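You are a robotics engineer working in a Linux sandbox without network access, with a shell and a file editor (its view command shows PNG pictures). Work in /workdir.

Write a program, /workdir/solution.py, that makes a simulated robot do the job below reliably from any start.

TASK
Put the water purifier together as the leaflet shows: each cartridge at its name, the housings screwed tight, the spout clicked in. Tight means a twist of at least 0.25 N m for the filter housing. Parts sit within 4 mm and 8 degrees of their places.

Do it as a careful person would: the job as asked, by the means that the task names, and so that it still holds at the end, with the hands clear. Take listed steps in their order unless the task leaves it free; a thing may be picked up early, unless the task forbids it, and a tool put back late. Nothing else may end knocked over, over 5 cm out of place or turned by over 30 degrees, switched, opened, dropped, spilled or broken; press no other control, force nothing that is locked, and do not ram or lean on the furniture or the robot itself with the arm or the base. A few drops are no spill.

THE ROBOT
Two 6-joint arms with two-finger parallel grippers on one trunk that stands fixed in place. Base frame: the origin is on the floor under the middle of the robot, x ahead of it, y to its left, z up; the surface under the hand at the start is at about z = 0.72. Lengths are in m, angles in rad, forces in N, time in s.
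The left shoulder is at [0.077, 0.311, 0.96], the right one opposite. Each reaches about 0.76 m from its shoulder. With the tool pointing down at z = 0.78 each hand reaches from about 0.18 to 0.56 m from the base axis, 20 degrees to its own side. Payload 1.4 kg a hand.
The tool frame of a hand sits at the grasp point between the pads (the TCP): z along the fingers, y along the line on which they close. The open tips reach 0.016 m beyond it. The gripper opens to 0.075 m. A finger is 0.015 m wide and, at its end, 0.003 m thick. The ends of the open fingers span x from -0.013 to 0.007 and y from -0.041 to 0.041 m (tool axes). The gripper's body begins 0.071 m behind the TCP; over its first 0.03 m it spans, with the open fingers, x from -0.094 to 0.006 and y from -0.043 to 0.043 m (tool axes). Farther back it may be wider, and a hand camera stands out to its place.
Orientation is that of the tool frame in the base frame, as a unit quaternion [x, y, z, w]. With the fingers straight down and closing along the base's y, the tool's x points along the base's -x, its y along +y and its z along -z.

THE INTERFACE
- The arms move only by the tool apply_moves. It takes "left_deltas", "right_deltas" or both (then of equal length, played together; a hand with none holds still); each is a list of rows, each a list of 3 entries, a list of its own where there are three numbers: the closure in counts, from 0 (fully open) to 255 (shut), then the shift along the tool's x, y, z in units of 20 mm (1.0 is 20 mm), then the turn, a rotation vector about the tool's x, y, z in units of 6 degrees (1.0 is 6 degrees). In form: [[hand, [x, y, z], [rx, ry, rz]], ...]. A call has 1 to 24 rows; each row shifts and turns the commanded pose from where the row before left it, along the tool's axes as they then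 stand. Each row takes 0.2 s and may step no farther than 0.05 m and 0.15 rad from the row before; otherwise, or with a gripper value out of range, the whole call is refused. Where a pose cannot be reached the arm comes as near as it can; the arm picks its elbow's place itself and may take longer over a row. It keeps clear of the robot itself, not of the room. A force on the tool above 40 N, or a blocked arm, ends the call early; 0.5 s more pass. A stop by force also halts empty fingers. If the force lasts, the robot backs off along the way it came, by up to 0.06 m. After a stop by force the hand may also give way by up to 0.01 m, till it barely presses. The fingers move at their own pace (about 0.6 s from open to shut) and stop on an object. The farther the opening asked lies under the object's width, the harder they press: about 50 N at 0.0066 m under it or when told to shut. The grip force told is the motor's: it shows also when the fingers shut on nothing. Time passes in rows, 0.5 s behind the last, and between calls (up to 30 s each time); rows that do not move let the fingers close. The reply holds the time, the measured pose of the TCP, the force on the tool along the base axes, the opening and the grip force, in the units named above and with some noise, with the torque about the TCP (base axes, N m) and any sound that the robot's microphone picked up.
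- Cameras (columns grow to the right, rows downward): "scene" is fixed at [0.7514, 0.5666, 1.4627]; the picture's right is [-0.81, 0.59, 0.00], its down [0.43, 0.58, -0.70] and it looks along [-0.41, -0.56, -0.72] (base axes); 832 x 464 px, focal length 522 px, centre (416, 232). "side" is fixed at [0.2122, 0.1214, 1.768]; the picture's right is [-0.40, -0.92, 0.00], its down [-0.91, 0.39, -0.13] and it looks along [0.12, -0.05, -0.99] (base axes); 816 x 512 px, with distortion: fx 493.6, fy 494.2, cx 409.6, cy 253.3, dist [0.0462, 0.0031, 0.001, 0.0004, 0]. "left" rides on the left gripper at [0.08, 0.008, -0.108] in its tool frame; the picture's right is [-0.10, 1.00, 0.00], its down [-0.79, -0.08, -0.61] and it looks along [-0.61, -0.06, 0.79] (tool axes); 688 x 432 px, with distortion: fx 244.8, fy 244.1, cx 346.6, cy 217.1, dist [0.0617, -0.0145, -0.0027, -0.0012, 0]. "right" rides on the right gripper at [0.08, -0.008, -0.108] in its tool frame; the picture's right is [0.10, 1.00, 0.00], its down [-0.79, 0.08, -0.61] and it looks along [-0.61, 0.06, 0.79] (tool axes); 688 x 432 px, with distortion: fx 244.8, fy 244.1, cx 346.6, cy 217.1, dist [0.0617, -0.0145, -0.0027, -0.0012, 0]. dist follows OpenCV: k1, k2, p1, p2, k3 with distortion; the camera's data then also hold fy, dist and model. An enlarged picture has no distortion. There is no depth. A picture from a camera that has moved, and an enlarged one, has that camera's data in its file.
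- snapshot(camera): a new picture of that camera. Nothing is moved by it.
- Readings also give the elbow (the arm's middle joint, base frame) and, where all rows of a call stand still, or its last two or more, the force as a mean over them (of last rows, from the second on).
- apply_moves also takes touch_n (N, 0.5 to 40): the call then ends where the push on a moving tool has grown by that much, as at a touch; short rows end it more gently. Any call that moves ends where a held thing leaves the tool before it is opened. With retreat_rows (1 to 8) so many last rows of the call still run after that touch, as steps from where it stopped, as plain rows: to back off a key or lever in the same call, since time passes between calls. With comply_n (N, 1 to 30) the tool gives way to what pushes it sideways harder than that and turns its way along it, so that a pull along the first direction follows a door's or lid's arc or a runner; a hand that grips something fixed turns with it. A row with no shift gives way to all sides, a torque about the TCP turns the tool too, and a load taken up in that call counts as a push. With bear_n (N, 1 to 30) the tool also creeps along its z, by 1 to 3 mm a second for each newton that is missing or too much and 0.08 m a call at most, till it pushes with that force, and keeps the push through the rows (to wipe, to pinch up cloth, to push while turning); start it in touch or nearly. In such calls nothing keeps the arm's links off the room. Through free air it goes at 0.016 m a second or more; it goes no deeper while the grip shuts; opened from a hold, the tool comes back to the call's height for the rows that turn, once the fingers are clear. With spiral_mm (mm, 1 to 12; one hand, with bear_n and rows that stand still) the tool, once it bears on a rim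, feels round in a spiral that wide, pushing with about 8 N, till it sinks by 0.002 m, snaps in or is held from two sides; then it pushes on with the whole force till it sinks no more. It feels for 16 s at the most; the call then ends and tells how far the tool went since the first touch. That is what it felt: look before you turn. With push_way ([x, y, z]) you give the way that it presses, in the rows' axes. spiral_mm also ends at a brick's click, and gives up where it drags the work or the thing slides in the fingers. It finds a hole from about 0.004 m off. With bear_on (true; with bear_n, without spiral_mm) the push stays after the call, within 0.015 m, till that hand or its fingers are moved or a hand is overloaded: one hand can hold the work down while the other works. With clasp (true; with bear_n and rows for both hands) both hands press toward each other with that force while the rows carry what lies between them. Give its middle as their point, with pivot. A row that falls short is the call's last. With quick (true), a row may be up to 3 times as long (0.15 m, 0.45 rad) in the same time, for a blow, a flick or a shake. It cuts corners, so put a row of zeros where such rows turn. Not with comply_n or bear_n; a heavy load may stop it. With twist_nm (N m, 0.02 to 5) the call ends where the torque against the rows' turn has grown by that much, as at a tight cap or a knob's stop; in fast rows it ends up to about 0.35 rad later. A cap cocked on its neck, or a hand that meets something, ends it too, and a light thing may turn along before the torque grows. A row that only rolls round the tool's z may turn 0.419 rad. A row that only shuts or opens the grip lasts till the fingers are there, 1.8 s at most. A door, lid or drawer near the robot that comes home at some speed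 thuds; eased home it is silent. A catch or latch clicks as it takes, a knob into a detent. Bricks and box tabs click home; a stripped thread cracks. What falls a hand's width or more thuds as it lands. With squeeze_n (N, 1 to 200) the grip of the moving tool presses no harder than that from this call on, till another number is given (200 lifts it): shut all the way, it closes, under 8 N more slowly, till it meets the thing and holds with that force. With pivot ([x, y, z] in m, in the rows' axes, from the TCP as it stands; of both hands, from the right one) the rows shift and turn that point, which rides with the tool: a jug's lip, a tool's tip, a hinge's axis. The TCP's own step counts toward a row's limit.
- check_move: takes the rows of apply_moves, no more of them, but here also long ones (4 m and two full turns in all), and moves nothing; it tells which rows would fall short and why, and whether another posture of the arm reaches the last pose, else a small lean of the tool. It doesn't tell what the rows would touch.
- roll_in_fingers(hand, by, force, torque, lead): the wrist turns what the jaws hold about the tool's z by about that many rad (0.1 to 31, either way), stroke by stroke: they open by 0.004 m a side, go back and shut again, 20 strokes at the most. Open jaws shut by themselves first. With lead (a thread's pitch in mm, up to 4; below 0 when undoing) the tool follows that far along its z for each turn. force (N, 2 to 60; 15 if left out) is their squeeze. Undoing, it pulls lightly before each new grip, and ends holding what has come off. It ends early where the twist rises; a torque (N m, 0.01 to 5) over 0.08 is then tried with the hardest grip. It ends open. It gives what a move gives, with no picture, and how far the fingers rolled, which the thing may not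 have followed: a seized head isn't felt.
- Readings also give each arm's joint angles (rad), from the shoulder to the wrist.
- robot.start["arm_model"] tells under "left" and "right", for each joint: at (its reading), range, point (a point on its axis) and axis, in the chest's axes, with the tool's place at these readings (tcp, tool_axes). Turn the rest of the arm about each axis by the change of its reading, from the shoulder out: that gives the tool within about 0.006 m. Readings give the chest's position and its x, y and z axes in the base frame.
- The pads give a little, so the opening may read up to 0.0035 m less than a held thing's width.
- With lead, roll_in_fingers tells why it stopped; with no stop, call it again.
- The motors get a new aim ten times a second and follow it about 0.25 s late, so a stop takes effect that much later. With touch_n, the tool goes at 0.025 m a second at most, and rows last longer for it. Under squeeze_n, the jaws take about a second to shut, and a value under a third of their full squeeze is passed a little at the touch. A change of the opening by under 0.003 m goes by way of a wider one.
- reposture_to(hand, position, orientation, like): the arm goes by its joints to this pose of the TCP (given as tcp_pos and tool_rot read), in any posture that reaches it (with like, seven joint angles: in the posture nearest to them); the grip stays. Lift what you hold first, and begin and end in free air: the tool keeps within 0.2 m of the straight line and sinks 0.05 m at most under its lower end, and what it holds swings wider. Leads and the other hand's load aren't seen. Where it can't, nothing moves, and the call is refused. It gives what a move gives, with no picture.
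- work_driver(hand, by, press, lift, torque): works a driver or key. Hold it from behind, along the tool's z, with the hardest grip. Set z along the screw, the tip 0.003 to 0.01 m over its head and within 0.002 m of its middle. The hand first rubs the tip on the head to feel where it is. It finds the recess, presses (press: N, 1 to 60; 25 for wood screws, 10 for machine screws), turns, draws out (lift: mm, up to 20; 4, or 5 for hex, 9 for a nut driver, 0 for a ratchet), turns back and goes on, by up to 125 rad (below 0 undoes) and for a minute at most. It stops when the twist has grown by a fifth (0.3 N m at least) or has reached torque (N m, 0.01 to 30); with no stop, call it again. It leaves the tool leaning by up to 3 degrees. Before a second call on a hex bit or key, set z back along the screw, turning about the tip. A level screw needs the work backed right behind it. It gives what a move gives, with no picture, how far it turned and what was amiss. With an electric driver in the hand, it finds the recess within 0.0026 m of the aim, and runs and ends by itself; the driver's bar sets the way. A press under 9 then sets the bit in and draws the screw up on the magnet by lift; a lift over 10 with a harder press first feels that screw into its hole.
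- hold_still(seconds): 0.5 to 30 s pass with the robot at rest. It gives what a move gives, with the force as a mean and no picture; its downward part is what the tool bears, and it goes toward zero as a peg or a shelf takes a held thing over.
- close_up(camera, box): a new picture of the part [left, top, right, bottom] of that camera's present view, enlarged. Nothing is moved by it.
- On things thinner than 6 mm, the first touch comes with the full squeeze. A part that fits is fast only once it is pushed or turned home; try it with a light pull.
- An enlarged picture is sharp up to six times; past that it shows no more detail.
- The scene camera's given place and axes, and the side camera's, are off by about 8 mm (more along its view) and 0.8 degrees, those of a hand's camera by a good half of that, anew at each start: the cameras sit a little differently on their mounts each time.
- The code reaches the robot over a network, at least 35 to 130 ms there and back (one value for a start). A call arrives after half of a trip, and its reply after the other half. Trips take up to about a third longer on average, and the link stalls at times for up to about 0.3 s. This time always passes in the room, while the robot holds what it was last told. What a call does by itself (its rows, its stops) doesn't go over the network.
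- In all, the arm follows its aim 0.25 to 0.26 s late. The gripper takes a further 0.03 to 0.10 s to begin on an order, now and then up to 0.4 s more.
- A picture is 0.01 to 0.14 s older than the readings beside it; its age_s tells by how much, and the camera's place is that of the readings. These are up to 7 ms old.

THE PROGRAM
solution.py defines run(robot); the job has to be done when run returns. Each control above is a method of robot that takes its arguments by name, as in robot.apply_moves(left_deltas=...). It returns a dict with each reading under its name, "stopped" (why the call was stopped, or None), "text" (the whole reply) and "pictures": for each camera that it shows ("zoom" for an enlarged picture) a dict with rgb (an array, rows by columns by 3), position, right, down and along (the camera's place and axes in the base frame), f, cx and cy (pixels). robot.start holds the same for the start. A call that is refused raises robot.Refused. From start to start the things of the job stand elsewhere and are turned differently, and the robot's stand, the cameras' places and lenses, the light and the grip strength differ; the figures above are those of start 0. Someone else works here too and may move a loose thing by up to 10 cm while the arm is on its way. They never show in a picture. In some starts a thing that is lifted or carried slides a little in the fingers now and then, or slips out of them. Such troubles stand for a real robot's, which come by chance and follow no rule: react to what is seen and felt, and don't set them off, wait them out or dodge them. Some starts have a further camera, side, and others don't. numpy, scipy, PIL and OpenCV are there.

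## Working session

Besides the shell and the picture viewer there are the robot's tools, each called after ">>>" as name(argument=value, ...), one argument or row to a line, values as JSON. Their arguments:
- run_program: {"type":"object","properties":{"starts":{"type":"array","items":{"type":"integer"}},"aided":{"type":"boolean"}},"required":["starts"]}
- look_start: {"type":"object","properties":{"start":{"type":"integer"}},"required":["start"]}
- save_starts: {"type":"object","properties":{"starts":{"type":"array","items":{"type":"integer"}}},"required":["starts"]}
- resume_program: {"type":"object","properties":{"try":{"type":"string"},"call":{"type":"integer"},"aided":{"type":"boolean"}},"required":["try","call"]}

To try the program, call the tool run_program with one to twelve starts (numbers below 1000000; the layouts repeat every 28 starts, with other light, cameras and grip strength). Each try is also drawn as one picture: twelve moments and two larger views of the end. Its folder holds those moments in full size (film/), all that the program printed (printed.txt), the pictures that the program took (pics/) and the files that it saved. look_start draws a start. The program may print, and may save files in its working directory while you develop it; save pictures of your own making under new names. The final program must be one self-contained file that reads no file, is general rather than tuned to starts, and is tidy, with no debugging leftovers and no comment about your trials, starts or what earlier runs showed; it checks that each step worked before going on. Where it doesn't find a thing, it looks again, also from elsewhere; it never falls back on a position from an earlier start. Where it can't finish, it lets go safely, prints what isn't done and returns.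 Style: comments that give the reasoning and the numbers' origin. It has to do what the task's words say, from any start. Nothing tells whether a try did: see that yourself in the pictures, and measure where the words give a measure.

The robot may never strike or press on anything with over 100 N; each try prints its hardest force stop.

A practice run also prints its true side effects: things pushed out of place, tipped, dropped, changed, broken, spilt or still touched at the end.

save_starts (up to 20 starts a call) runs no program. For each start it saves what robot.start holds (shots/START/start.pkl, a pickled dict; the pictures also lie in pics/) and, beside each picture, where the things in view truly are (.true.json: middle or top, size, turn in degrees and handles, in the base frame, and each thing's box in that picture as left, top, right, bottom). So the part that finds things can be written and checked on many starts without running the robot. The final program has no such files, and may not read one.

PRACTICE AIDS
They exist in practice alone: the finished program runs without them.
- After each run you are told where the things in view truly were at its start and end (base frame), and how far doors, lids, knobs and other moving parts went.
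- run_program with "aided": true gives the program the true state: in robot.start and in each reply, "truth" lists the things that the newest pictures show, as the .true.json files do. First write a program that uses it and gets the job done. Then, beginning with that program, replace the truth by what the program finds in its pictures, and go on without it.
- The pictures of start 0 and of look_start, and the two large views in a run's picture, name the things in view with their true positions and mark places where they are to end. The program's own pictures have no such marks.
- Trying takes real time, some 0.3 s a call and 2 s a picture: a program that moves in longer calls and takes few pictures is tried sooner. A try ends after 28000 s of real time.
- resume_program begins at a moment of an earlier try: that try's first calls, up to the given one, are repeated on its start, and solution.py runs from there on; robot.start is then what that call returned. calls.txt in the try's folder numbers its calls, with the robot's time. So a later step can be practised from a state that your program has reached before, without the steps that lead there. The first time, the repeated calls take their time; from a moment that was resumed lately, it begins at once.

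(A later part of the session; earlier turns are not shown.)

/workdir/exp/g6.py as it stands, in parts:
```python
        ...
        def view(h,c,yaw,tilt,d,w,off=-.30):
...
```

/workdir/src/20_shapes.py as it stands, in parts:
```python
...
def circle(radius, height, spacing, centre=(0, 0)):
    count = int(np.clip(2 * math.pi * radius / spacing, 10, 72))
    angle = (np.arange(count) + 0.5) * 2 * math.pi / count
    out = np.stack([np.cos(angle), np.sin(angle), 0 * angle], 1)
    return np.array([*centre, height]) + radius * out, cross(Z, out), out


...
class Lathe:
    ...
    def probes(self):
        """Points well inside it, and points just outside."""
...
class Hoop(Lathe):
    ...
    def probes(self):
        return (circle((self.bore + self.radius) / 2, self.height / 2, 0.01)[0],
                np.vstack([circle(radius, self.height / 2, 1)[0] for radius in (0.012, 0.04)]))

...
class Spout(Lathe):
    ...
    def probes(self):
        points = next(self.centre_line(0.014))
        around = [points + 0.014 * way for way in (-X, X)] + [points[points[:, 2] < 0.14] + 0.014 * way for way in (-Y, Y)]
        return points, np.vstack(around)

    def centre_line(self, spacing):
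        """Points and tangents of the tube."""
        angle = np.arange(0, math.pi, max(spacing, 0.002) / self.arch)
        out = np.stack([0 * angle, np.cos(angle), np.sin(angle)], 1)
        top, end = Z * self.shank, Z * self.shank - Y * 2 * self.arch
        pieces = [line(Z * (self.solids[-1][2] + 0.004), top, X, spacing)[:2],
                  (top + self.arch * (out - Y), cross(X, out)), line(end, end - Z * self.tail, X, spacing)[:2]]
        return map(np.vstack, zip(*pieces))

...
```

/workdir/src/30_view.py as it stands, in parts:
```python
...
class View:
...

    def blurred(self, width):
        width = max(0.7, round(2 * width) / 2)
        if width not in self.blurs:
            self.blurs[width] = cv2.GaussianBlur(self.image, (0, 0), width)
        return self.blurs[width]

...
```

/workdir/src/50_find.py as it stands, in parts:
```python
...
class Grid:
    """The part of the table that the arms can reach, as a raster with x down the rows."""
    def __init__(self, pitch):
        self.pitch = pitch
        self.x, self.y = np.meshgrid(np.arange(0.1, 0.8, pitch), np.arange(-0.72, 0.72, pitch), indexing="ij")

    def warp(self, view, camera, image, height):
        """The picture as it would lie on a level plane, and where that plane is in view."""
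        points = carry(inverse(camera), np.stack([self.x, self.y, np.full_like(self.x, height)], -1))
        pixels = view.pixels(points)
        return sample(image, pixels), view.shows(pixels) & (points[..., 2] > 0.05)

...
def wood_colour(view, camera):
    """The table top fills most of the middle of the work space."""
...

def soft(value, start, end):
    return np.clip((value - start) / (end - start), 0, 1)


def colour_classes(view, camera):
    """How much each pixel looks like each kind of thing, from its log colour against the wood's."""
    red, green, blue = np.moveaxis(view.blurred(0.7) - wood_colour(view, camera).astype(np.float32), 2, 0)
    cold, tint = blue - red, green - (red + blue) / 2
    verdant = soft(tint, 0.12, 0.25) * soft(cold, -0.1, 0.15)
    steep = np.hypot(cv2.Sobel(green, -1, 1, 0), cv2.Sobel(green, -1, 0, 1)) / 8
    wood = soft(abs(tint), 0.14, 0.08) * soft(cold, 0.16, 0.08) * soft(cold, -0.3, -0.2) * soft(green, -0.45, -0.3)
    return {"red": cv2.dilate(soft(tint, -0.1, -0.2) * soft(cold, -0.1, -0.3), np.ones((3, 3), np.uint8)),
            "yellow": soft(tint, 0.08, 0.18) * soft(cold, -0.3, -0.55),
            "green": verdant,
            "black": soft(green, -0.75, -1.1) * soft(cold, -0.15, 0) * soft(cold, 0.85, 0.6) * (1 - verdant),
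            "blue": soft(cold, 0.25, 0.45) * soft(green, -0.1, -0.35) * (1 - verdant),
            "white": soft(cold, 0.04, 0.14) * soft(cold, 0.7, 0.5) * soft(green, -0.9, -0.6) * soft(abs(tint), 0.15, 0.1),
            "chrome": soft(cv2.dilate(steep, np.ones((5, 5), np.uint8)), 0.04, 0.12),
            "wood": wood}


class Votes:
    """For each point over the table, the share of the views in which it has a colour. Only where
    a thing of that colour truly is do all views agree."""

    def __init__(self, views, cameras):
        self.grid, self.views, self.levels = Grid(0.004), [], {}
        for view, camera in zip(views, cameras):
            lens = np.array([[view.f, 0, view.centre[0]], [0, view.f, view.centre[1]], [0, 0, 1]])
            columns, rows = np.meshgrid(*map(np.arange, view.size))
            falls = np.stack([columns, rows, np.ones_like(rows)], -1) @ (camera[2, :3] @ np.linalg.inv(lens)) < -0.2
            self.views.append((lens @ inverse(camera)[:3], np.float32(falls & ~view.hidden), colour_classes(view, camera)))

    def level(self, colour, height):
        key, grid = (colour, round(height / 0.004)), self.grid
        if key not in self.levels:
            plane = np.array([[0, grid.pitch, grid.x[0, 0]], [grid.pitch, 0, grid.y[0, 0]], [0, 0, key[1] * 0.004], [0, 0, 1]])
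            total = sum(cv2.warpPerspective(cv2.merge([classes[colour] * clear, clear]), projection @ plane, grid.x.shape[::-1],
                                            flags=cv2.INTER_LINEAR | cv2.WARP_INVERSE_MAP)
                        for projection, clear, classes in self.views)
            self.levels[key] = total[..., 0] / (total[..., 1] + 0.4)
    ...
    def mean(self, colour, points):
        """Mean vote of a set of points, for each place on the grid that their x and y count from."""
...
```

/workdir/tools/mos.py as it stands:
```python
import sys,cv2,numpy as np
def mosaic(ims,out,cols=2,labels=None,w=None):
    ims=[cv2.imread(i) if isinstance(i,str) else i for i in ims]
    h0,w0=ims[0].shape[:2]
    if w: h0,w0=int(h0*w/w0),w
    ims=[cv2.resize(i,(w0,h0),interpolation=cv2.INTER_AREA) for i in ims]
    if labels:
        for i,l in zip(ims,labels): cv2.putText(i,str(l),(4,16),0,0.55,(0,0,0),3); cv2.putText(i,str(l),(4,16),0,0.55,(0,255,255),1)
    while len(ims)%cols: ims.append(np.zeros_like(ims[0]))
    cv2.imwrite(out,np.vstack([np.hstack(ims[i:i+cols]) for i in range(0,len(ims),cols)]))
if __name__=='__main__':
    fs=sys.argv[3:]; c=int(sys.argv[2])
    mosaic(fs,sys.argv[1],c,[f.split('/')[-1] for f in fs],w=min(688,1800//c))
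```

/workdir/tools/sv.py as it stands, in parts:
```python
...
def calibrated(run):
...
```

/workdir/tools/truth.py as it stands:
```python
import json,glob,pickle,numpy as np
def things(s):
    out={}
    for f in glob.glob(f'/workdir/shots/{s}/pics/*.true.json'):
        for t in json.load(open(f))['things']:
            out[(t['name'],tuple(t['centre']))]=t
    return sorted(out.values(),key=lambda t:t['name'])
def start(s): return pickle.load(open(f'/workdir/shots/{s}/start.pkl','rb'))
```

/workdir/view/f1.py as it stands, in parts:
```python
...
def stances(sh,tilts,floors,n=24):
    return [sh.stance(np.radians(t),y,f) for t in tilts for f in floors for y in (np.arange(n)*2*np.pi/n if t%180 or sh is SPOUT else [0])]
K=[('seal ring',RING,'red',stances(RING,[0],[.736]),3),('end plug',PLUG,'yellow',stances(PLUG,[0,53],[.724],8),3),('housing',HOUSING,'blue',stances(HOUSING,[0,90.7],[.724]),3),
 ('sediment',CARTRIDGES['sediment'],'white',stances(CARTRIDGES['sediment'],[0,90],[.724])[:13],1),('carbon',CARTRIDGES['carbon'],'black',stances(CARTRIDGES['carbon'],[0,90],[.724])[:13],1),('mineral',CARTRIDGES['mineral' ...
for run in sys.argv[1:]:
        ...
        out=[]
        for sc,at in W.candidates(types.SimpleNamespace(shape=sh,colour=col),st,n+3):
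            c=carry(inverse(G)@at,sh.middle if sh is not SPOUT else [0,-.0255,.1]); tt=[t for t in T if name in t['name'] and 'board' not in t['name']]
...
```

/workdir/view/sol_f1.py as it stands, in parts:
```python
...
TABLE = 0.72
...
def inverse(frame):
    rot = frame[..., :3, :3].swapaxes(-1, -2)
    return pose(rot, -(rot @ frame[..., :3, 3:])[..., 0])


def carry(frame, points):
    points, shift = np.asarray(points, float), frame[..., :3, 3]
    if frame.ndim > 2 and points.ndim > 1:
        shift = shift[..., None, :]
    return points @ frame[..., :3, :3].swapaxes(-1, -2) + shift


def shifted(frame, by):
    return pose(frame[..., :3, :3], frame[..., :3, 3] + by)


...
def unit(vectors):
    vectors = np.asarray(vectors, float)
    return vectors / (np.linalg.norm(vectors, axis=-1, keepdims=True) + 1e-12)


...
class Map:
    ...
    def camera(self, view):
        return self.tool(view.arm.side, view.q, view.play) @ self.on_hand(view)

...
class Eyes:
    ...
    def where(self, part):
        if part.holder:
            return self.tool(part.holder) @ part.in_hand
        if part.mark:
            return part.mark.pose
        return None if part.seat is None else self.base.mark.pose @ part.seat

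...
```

View /workdir/view/m.png

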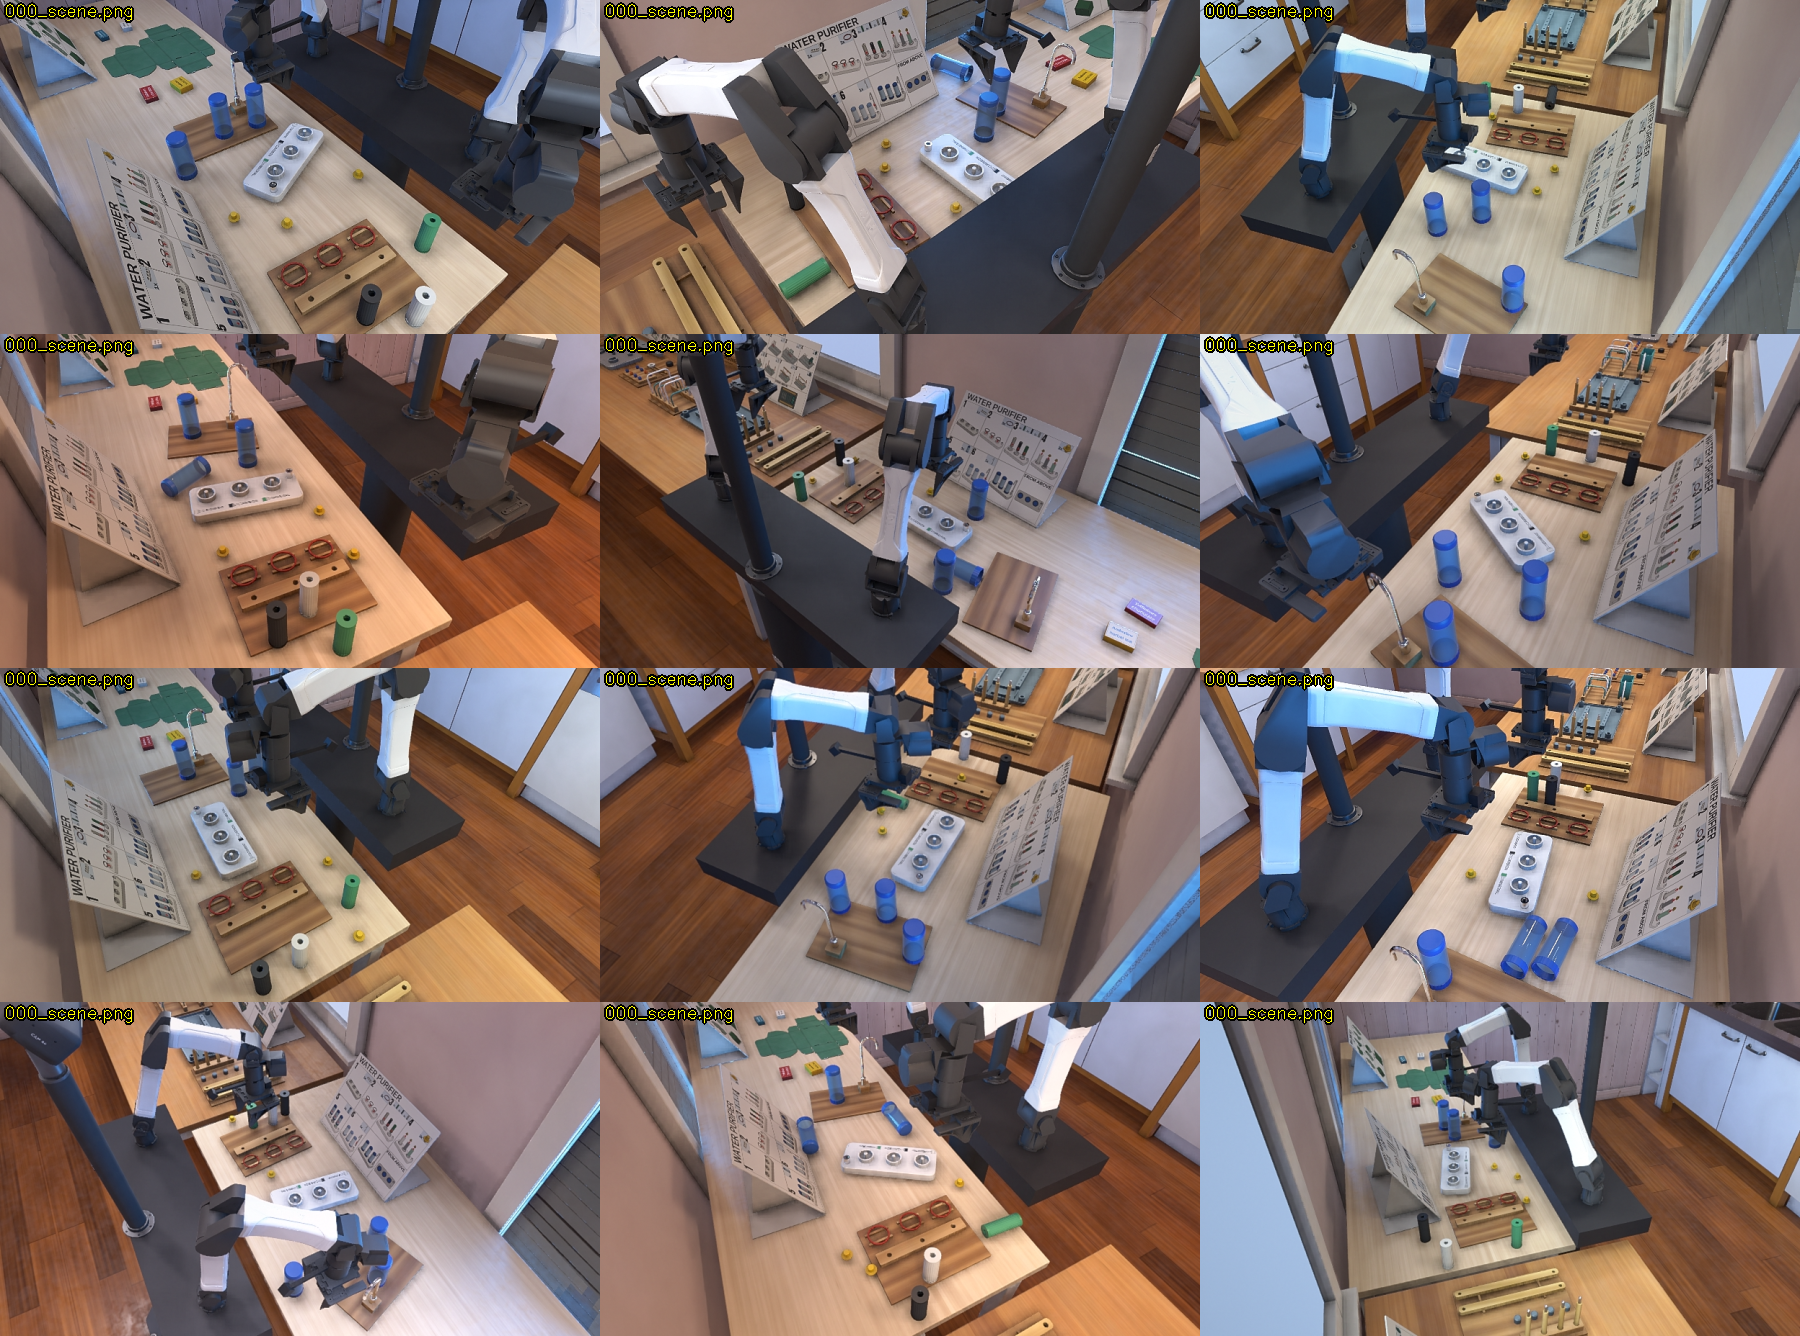

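```bash
cd /workdir; python3 tools/mos.py view/m.png 3 $(ls runs/011_start10/pics/*_zoom.png | head -10); python3 - <<'E'
import sys; sys.path.insert(0,'tools')
from truth import things
for s in range(14):
    print(s, ' '.join('%s(%.2f,%.2f%s)'%(t['name'].split()[-1][:3] if 'cartridge' not in t['name'] else t['name'][:3],t['centre'][0],t['centre'][1],'' if t['tilt']<10 else ' T%d'%t['tilt'])+('y%d'%t['yaw'] if 'base' in t['name'] else '') for t in things(s) if any(k in t['name'] for k in ('cartridge','plug','housing','base','spout','ring')) and 'board' not in t['name']))
E
```

```text
0 car(0.48,0.39) plu(0.24,0.10) plu(0.57,0.02) plu(0.48,0.12) hou(0.33,-0.25) hou(0.43,-0.27) hou(0.59,-0.19) min(0.27,0.34) bas(0.36,-0.06)y26 spo(0.32,-0.34) rin(0.36,0.25) rin(0.45,0.24) rin(0.54,0.23) sed(0.41,0.45)
1 car(0.51,0.26) plu(0.26,-0.02) plu(0.54,-0.03) plu(0.47,0.03) hou(0.40,-0.26) hou(0.45,-0.36) hou(0.68,-0.41 T91) min(0.32,0.35 T90) bas(0.31,-0.12)y1 spo(0.36,-0.49) rin(0.28,0.12) rin(0.37,0.11) rin(0.46,0.11) sed(0.40,0.22)
2 car(0.53,0.41 T90) plu(0.62,0.07) plu(0.58,-0.04) plu(0.36,0.25) hou(0.35,-0.24) hou(0.46,-0.16) hou(0.61,-0.40) min(0.32,0.31) bas(0.40,0.01)y171 spo(0.39,-0.46) rin(0.42,0.17) rin(0.51,0.17) rin(0.60,0.18) sed(0.43,0.31)
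3 car(0.55,0.40) plu(0.32,0.13) plu(0.58,0.15) plu(0.32,0.28) hou(0.41,-0.15) hou(0.52,-0.35) hou(0.59,-0.13 T91) min(0.45,0.46) bas(0.47,0.00)y171 spo(0.36,-0.35) rin(0.38,0.24) rin(0.47,0.24) rin(0.56,0.24) sed(0.47,0.37)
4 car(0.50,0.30) plu(0.35,0.29) plu(0.57,-0.05) plu(0.54,0.26 T57) hou(0.28,-0.31) hou(0.34,-0.32 T91) hou(0.58,-0.22) min(0.28,0.26) bas(0.45,-0.13)y-91 spo(0.28,-0.55) rin(0.34,0.08) rin(0.43,0.08) rin(0.52,0.08) sed(0.43,0.19)
5 car(0.65,0.39) plu(0.29,0.23) plu(0.32,0.38) plu(0.60,0.10) hou(0.36,-0.16) hou(0.45,-0.32) hou(0.56,-0.15) min(0.38,0.45) bas(0.41,0.04)y143 spo(0.36,-0.35) rin(0.39,0.26) rin(0.47,0.26) rin(0.56,0.26) sed(0.51,0.47)
6 car(0.55,0.51) plu(0.25,0.29) plu(0.58,0.16) plu(0.30,0.52) hou(0.24,-0.18) hou(0.34,-0.12) hou(0.46,-0.28) min(0.27,0.42) bas(0.47,0.07)y-90 spo(0.38,-0.33) rin(0.38,0.28) rin(0.47,0.28) rin(0.56,0.28) sed(0.45,0.49)
7 car(0.50,0.31) plu(0.25,-0.06) plu(0.21,0.01 T49) plu(0.38,0.25) hou(0.27,-0.33) hou(0.39,-0.30) hou(0.50,-0.37) min(0.22,0.07 T90) bas(0.41,-0.06)y-93 spo(0.30,-0.45) rin(0.29,0.15) rin(0.38,0.16) rin(0.47,0.16) sed(0.34,0.38)
8 car(0.39,0.40) plu(0.28,0.03) plu(0.59,0.07) plu(0.48,0.53) hou(0.34,-0.25) hou(0.48,-0.12 T91) hou(0.55,-0.11 T91) min(0.33,0.41) bas(0.41,0.09)y-84 spo(0.35,-0.32) rin(0.32,0.30) rin(0.41,0.30) rin(0.50,0.30) sed(0.38,0.50)
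9 car(0.57,0.32) plu(0.37,0.37) plu(0.40,0.07) plu(0.57,0.38) hou(0.28,-0.32) hou(0.51,-0.41) hou(0.56,-0.31) min(0.43,0.31) bas(0.48,-0.07)y172 spo(0.42,-0.47) rin(0.35,0.15) rin(0.45,0.16) rin(0.54,0.16) sed(0.51,0.29)
10 car(0.51,0.51) plu(0.57,0.38) plu(0.24,0.25) plu(0.60,0.32) hou(0.28,-0.08 T91) hou(0.41,-0.29) hou(0.57,-0.13 T91) min(0.22,0.42 T90) bas(0.38,0.08)y-34 spo(0.27,-0.30) rin(0.34,0.31) rin(0.42,0.31) rin(0.52,0.31) sed(0.45,0.46)
11 car(0.59,0.19) plu(0.27,-0.12) plu(0.20,-0.03) plu(0.21,0.11) hou(0.22,-0.29) hou(0.37,-0.38) hou(0.40,-0.48) min(0.31,0.30) bas(0.42,-0.14)y-103 spo(0.27,-0.50) rin(0.27,0.09) rin(0.36,0.09) rin(0.45,0.10) sed(0.54,0.32)
12 car(0.57,0.26) plu(0.38,-0.01) plu(0.63,0.15) plu(0.39,0.29) hou(0.36,-0.21 T91) hou(0.41,-0.44) hou(0.65,-0.44 T91) min(0.33,0.35) bas(0.52,-0.12)y-98 spo(0.32,-0.43) rin(0.36,0.12) rin(0.45,0.12) rin(0.54,0.11) sed(0.53,0.35 T90)
13 car(0.46,0.42) plu(0.54,0.23) plu(0.19,0.01) plu(0.22,0.10) hou(0.24,-0.23) hou(0.38,-0.39) hou(0.32,-0.22 T91) min(0.23,0.30) bas(0.39,-0.02)y93 spo(0.27,-0.45) rin(0.28,0.20) rin(0.37,0.20) rin(0.46,0.20) sed(0.33,0.35)
```

View /workdir/view/m.png

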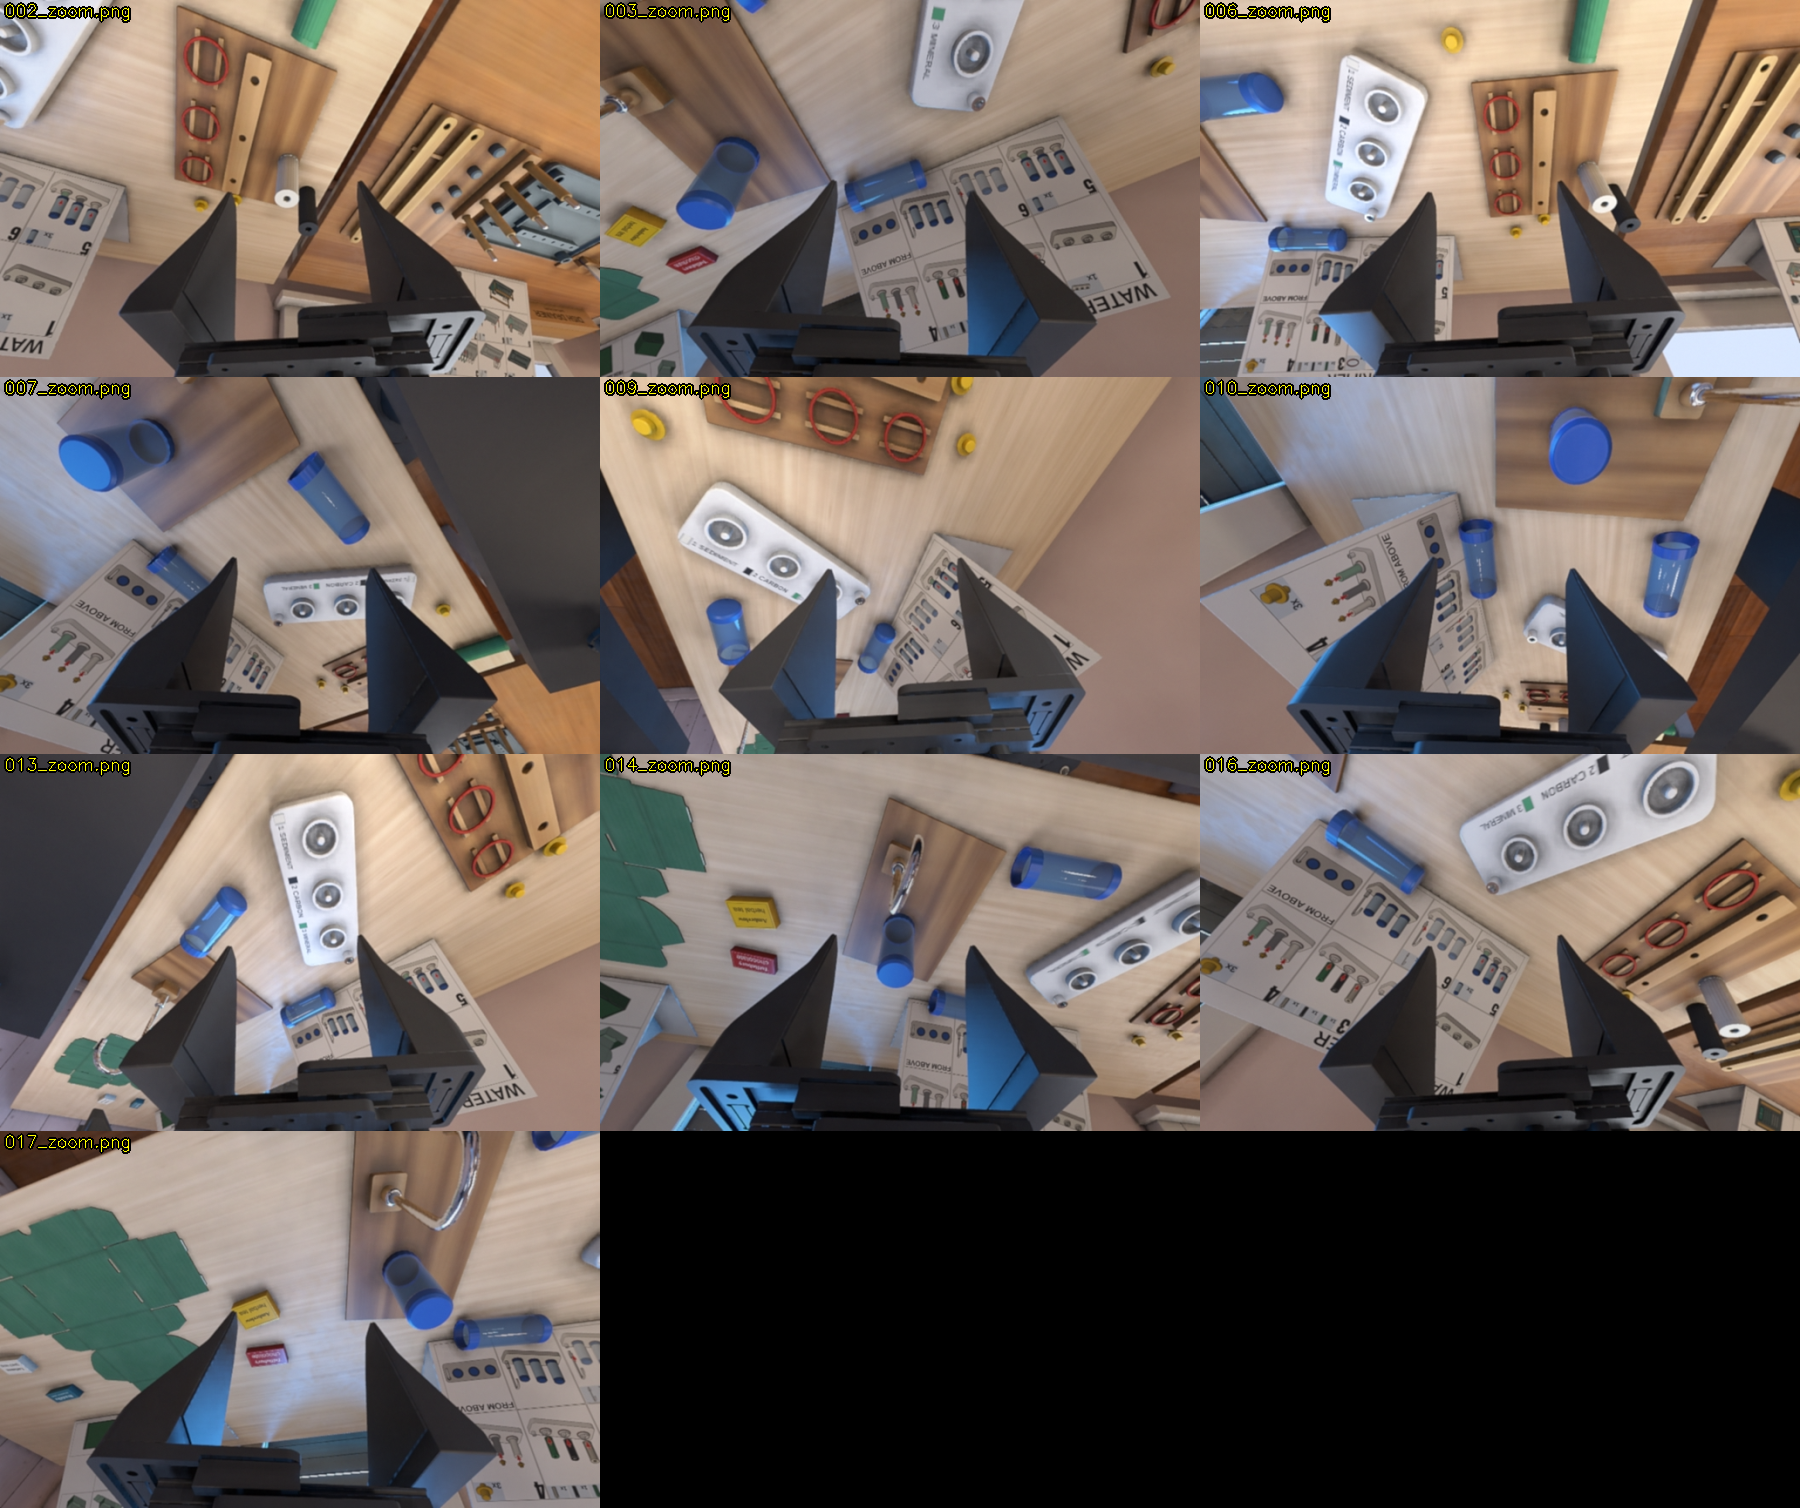

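```bash
cd /workdir; export OMP_NUM_THREADS=1; cat > view/f2.py <<'E'
exec(open('/workdir/tools/sv.py').read())
rows=[]
for run in sys.argv[1:]:
    J,V,G,T=calibrated(run); C=[J.chart.camera(v) for v in V]; W=Votes(V,C); g=Grid(.004); ims=[]
    for h in (.72,):
        S=[g.warp(v,c,v.image,h) for v,c in zip(V,C)]
        A=np.array([np.where(s[...,None],i-wood_colour(v,c),np.nan) for (i,s),v,c in zip(S,V,C)])
        ims.append(np.nan_to_num(np.clip(np.exp(np.nanmedian(A,0))*[200,170,140],0,255))[...,::-1].astype(np.uint8))
        n=np.sum([s for i,s in S],0); ims.append(cv2.applyColorMap((n*25).astype(np.uint8),cv2.COLORMAP_JET))
    for col,hs in (('white',(.76,.8)),('black',(.76,.8)),('chrome',(.79,.82,.85,.88))):
        m=np.mean([W.level(col,h) for h in hs],0); im=cv2.cvtColor((m*255).astype(np.uint8),cv2.COLOR_GRAY2BGR)
        for t in T:
            if {'white':'sedi','black':'carbon','chrome':'spout'}[col] in t['name']:
                c=carry(G,t['centre']); cv2.circle(im,(int((c[1]+.72)/.004),int((c[0]-.1)/.004)),14,(0,0,255),1)
        ims.append(im)
    rows.append(np.hstack([i[::-1,::-1] for i in ims]))
cv2.imwrite('/workdir/view/m.png',np.vstack(rows))
E
python3 view/f2.py 011_start{0,1,2,4,5,7,10,11} 2>&1 | grep -v Warn
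```

```text
  ims.append(np.nan_to_num(np.clip(np.exp(np.nanmedian(A,0))*[200,170,140],0,255))[...,::-1].astype(np.uint8))
```

View /workdir/view/m.png

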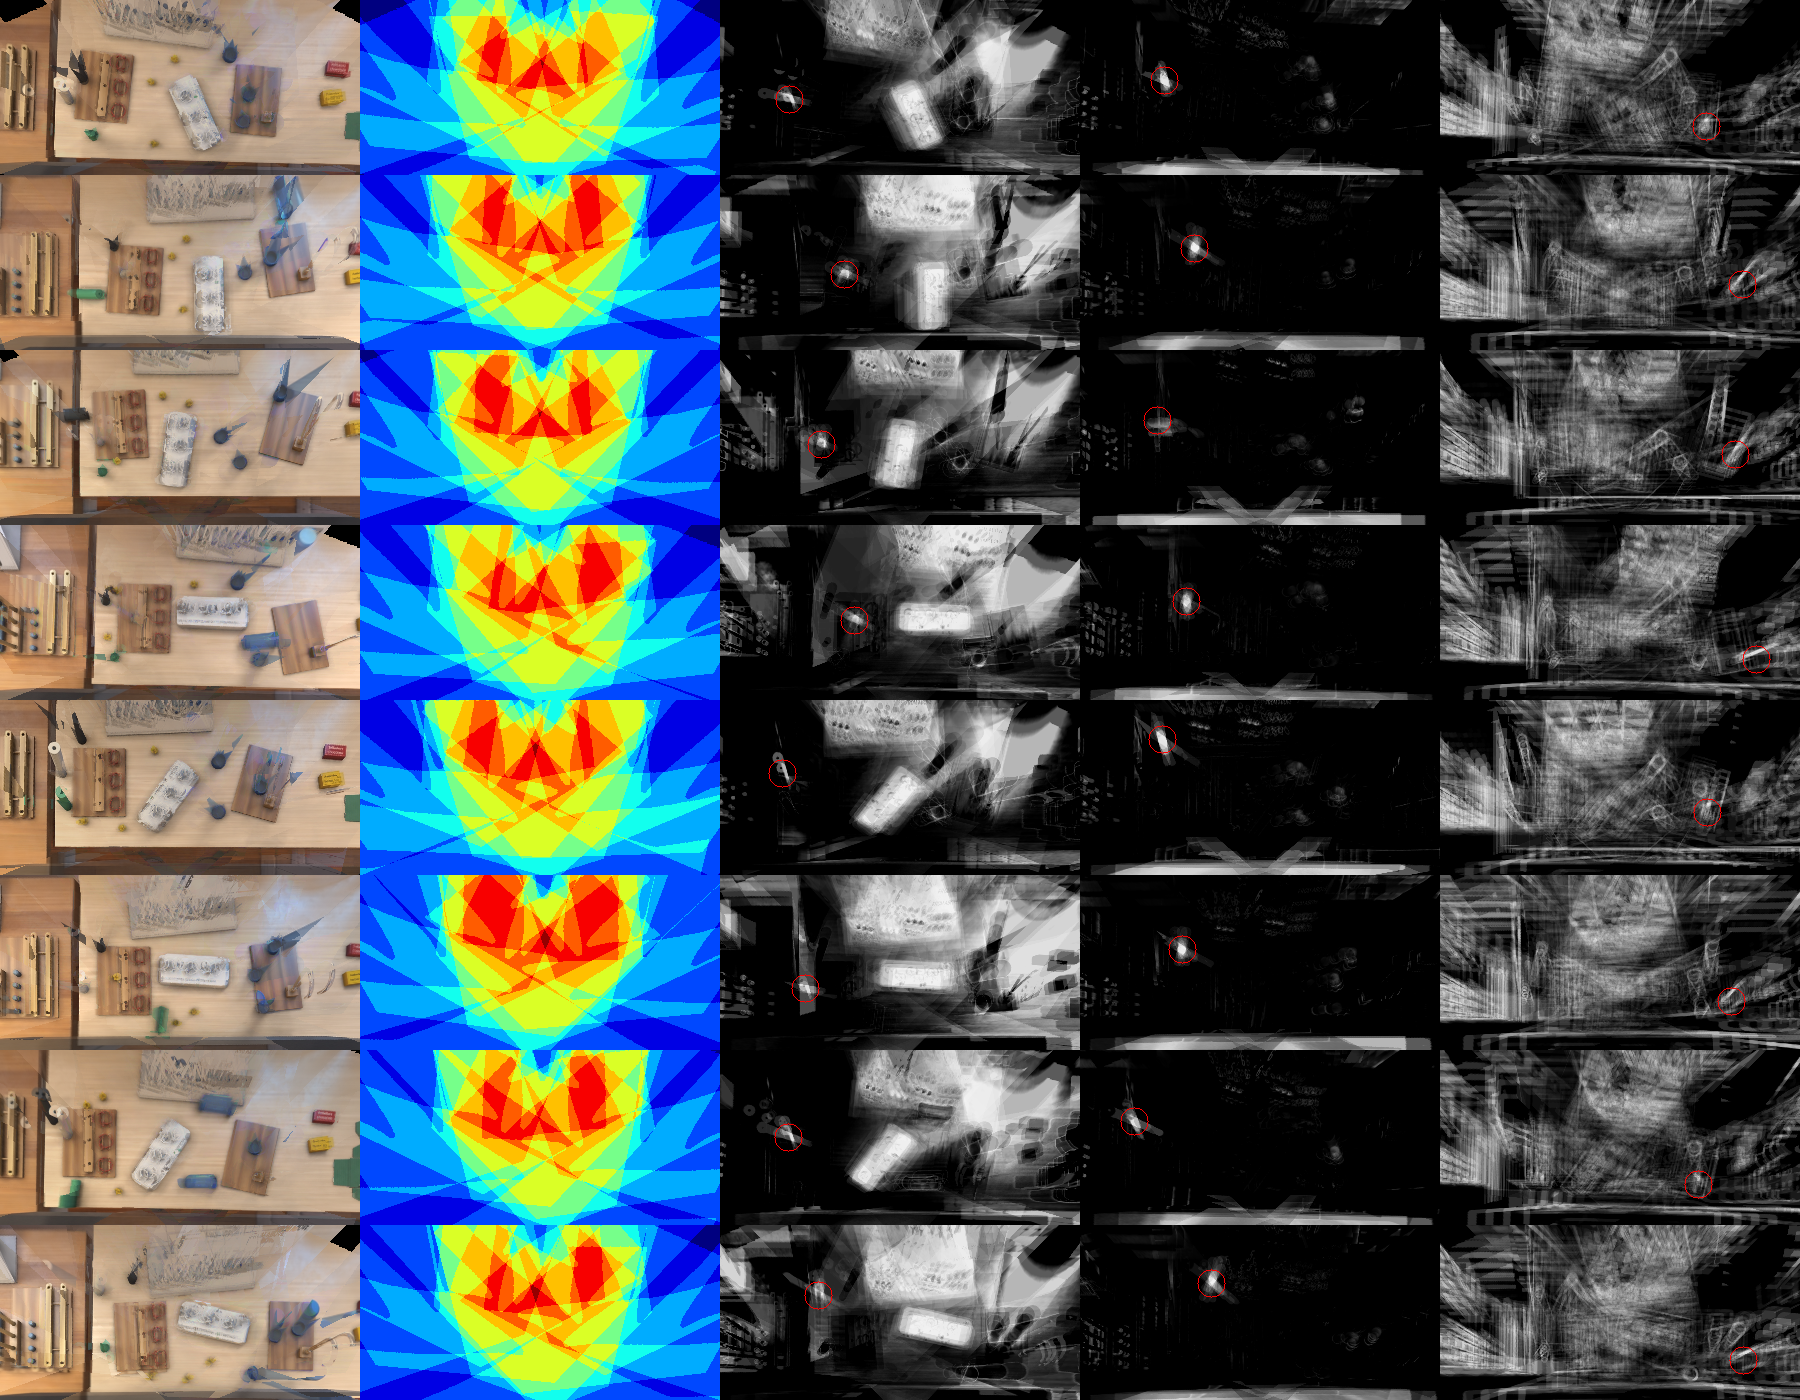

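```bash
cd /workdir; export OMP_NUM_THREADS=1; python3 - <<'E'
s=open('src/50_find.py').read()
s=s.replace('np.arange(0.1, 0.8, pitch)','np.arange(0.16, 0.82, pitch)')
a=s.index('\n\n\ndef soft'); s=s[:a].rstrip('\n')+'''


def soft(value, start, end):
    return np.clip((value - start) / (end - start), 0, 1)


def colour_classes(view, camera):
    """How much each pixel looks like each kind of thing, from its log colour against the wood's."""
    red, green, blue = np.moveaxis(view.blurred(0.7) - wood_colour(view, camera).astype(np.float32), 2, 0)
    cold, tint = blue - red, green - (red + blue) / 2
    verdant = soft(tint, 0.12, 0.25) * soft(cold, -0.1, 0.15)
    # Chrome has no colour of its own, but an upright tube of it is streaked from top to bottom.
    slope = np.stack([cv2.Sobel(green, -1, 1, 0), cv2.Sobel(green, -1, 0, 1)], -1) / 8
    rays = view.rays()
    up = unit(camera[2, :2] - rays[..., :2] * camera[2, 2])
    streaks = abs(slope[..., 0] * up[..., 1] - slope[..., 1] * up[..., 0]) - 2.5 * abs((slope * up).sum(-1))
    classes = {
        "red": cv2.dilate(soft(tint, -0.1, -0.2) * soft(cold, -0.1, -0.3), np.ones((3, 3), np.uint8)),
        "yellow": soft(tint, 0.08, 0.18) * soft(cold, -0.3, -0.55),
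        "green": verdant,
        "black": soft(green, -0.75, -1.1) * soft(cold, -0.15, 0) * soft(cold, 0.85, 0.6) * (1 - verdant),
        "blue": soft(cold, 0.25, 0.45) * soft(green, -0.1, -0.35) * (1 - verdant),
        "white": soft(cold, 0.04, 0.14) * soft(cold, 0.7, 0.5) * soft(green, -0.9, -0.6) * soft(abs(tint), 0.15, 0.1),
        "chrome": soft(cv2.GaussianBlur(np.clip(streaks, -0.03, 0.12), (0, 0), 2.5), 0.003, 0.03),
        "wood": soft(abs(tint), 0.14, 0.08) * soft(cold, 0.16, 0.08) * soft(cold, -0.3, -0.2) * soft(green, -0.45, -0.3)}
    # Sight lines that hardly fall pass over the whole table and tell nothing.
    clear = np.float32((rays @ camera[2, :3] < -0.2) & ~view.hidden)
    return {name: cv2.merge([np.float32(share) * clear, clear]) for name, share in classes.items()}


class Votes:
    """For each point over the table, the share of the views in which it has a colour. Only where
    a thing of that colour truly is do all views agree."""

    def __init__(self, views, cameras):
        self.grid, self.levels = Grid(0.004), {}
        self.views = [(np.array([[view.f, 0, view.centre[0]], [0, view.f, view.centre[1]], [0, 0, 1]]) @ inverse(camera)[:3],
                       colour_classes(view, camera)) for view, camera in zip(views, cameras)]

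    def level(self, colour, height):
        key, grid = (colour, round(height / 0.004)), self.grid
        if key not in self.levels:
            plane = np.array([[0, grid.pitch, grid.x[0, 0]], [grid.pitch, 0, grid.y[0, 0]], [0, 0, key[1] * 0.004], [0, 0, 1]])
            total = sum(cv2.warpPerspective(classes[colour], projection @ plane, grid.x.shape[::-1],
                                            flags=cv2.INTER_LINEAR | cv2.WARP_INVERSE_MAP)
                        for projection, classes in self.views)
            self.levels[key] = total[..., 0] / (total[..., 1] + 0.8)
        return self.levels[key]

    def mean(self, colour, points):
        """Mean vote of a set of points, for each place on the grid that their x and y count from."""
        total = np.zeros(self.grid.x.shape, np.float32)
        for x, y, z in points:
            source, target = zip(*[(slice(max(by, 0), size + min(by, 0)), slice(max(-by, 0), size + min(-by, 0)))
                                   for by, size in zip((round(x / self.grid.pitch), round(y / self.grid.pitch)), total.shape)])
            total[target] += self.level(colour, z)[source]
        return total / len(points)

    def candidates(self, shape, colour, stances, count):
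        """The best (score, pose) of a part: its colour inside it and none just outside."""
        inside, outside = shape.probes()
        scores = [self.mean(colour, carry(at, inside)) - 0.7 * self.mean(colour, [
            point for point in carry(at, outside) if point[2] > TABLE - 0.003]) for at in stances]
        peaks = self.grid.peaks(np.array(scores), count, shape.radius + 0.008)
        return [(score, shifted(stances[layer], [x, y, 0])) for score, layer, x, y in peaks]
'''
open('src/50_find.py','w').write(s)
s=open('src/30_view.py').read()
s=s.replace('''    def blurred(self''','''    def rays(self):
        """The sight line of each pixel, in the camera frame."""
        columns, rows = np.meshgrid(*map(np.arange, self.size))
        return np.dstack([(np.dstack([columns, rows]) - self.centre) / self.f, np.ones(rows.shape)]).astype(np.float32)

    def blurred(self''')
open('src/30_view.py','w').write(s)
s=open('src/20_shapes.py').read()
a=s.index("        points = next(self.centre_line(0.014))"); b=s.index("    def centre_line")
s=s[:a]+'''        shank = np.outer(np.arange(0.03, self.shank, 0.012), Z)
        return shank, np.vstack([circle(0.016, z, 1)[0][::2] for z in shank[::2, 2]])

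'''+s[b:]
open('src/20_shapes.py','w').write(s)
E
sed -i 's/(.1)\/.004/(.16)\/.004/; s/c\[0\]-.1)/c[0]-.16)/' view/f2.py
sed -i 's/W.candidates(types.SimpleNamespace(shape=sh,colour=col),st,n+3)/W.candidates(sh,col,st,n+5)/; s/stances(SPOUT,\[0\],\[.733\])/stances(SPOUT,[0],[.733])[18:19]/' view/f1.py
(python3 view/f1.py 011_start{0,1,2,3,4,5} > view/o1.txt &  python3 view/f1.py 011_start{6,7,8,9,10,11} > view/o2.txt; wait); cat view/o1.txt view/o2.txt | tr '|' '\n' | grep -E "start|sedi|carbon|spout|housing"
```

```text
011_start0
   housing 0.61(4) 0.58(8) 0.56(4) 0.41x 0.40x 0.38x 0.37x 0.36x 
   sediment 0.50x 0.47x 0.47(4) 0.46x 0.46x 0.45x 
   carbon 0.54(0) 0.49(29 TILT) 0.36x 0.32x 0.32(28) 0.27x 
   spout 0.43x 0.42(4) 0.41x 0.39x 0.35x 0.33x 
011_start1
   housing 0.62(6) 0.53(16) 0.50(3) 0.47x 0.45(27) 0.42x 0.40x 0.40x 
   sediment 0.55x 0.54x 0.54x 0.53x 0.52x 0.51x 
   carbon 0.65(6) 0.39x 0.33x 0.31(20) 0.27x 0.26x 
   spout 0.50(6) 0.39(14) 0.39x 0.37x 0.37x 0.35x 
011_start2
   housing 0.63(2) 0.62(6) 0.46(29 TILT) 0.46(15) 0.42x 0.42x 0.39x 0.39x 
   sediment 0.57(8) 0.52x 0.50x 0.50x 0.50x 0.49x 
   carbon 0.50(6) 0.39(22) 0.39x 0.28x 0.27x 0.27x 
   spout 0.52x 0.52x 0.51x 0.50x 0.49x 0.49x 
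011_start3
   housing 0.71(6) 0.64(2) 0.55x 0.49x 0.48(1) 0.45x 0.38x 0.38x 
   sediment 0.53x 0.53x 0.52x 0.51x 0.51x 0.50x 
   carbon 0.50(5) 0.40(28) 0.32x 0.28x 0.27x 0.27x 
   spout 0.49x 0.46x 0.46x 0.45x 0.39x 0.39x 
011_start4
   housing 0.62(5) 0.59(8) 0.58(6) 0.49x 0.48x 0.47x 0.47x 0.43x 
   sediment 0.55x 0.54x 0.54x 0.54x 0.53x 0.53x 
   carbon 0.57(2) 0.38(29 TILT) 0.37(28) 0.32(26 TILT) 0.26x 0.25x 
   spout 0.53(10) 0.47(7) 0.43x 0.36x 0.36x 0.35x 
011_start5
   housing 0.63(3) 0.61(3) 0.55(6) 0.42x 0.41x 0.38x 0.35x 0.35x 
   sediment 0.54x 0.50x 0.47x 0.47x 0.47x 0.46x 
   carbon 0.63(4) 0.49(24 TILT) 0.45x 0.40x 0.34x 0.30x 
   spout 0.43x 0.42x 0.42x 0.42x 0.40x 0.40(12) 
011_start6
   housing 0.64(9) 0.61(8) 0.52(6) 0.38x 0.38x 0.34x 0.32x 0.32x 
   sediment 0.53x 0.52(8) 0.47x 0.43x 0.43x 0.43x 
   carbon 0.47(22 TILT) 0.43(11) 0.36x 0.35x 0.26x 0.24x 
   spout 0.45(10) 0.39x 0.37x 0.36x 0.35x 0.35x 
011_start7
   housing 0.60(3) 0.54(7) 0.47(16) 0.46x 0.45x 0.42x 0.41x 0.38x 
   sediment 0.52x 0.50x 0.50x 0.49x 0.49(7) 0.49x 
   carbon 0.67(3) 0.42x 0.36(25 TILT) 0.30x 0.28x 0.26(27 TILT) 
   spout 0.45x 0.40x 0.39x 0.39x 0.39x 0.38x 
011_start8
   housing 0.60(7) 0.59(1) 0.56(8) 0.48x 0.45x 0.44x 0.43x 0.42x 
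   sediment 0.52x 0.50(25 TILT) 0.49x 0.49x 0.48x 0.48x 
   carbon 0.52(9) 0.33(18 TILT) 0.31x 0.28x 0.24x 0.23x 
   spout 0.45(7) 0.45x 0.44x 0.43x 0.38x 0.37x 
011_start9
   housing 0.61(9) 0.57(2) 0.47x 0.47(6) 0.42x 0.39x 0.39x 0.38x 
   sediment 0.54x 0.52x 0.50x 0.48x 0.48x 0.47x 
   carbon 0.57(8) 0.37x 0.29x 0.29x 0.29(24) 0.28x 
   spout 0.49(13) 0.43x 0.42x 0.41x 0.38x 0.35x 
011_start10
   housing 0.72(7) 0.69(5) 0.61(8) 0.55x 0.53x 0.52x 0.50x 0.39x 
   sediment 0.50x 0.49x 0.48(5) 0.48x 0.48x 0.48x 
   carbon 0.45(8) 0.41x 0.35x 0.30x 0.27x 0.25x 
   spout 0.48x 0.43x 0.42x 0.41x 0.41x 0.39x 
011_start11
   housing 0.60(5) 0.51(11) 0.49(11) 0.41x 0.40x 0.40x 0.35x 0.32x 
   sediment 0.52x 0.50x 0.49x 0.49x 0.47x 0.47x 
   carbon 0.61(8) 0.36x 0.33x 0.29(22 TILT) 0.27x 0.22x 
   spout 0.50(18) 0.40x 0.38x 0.37(0) 0.37x 0.36x 
```

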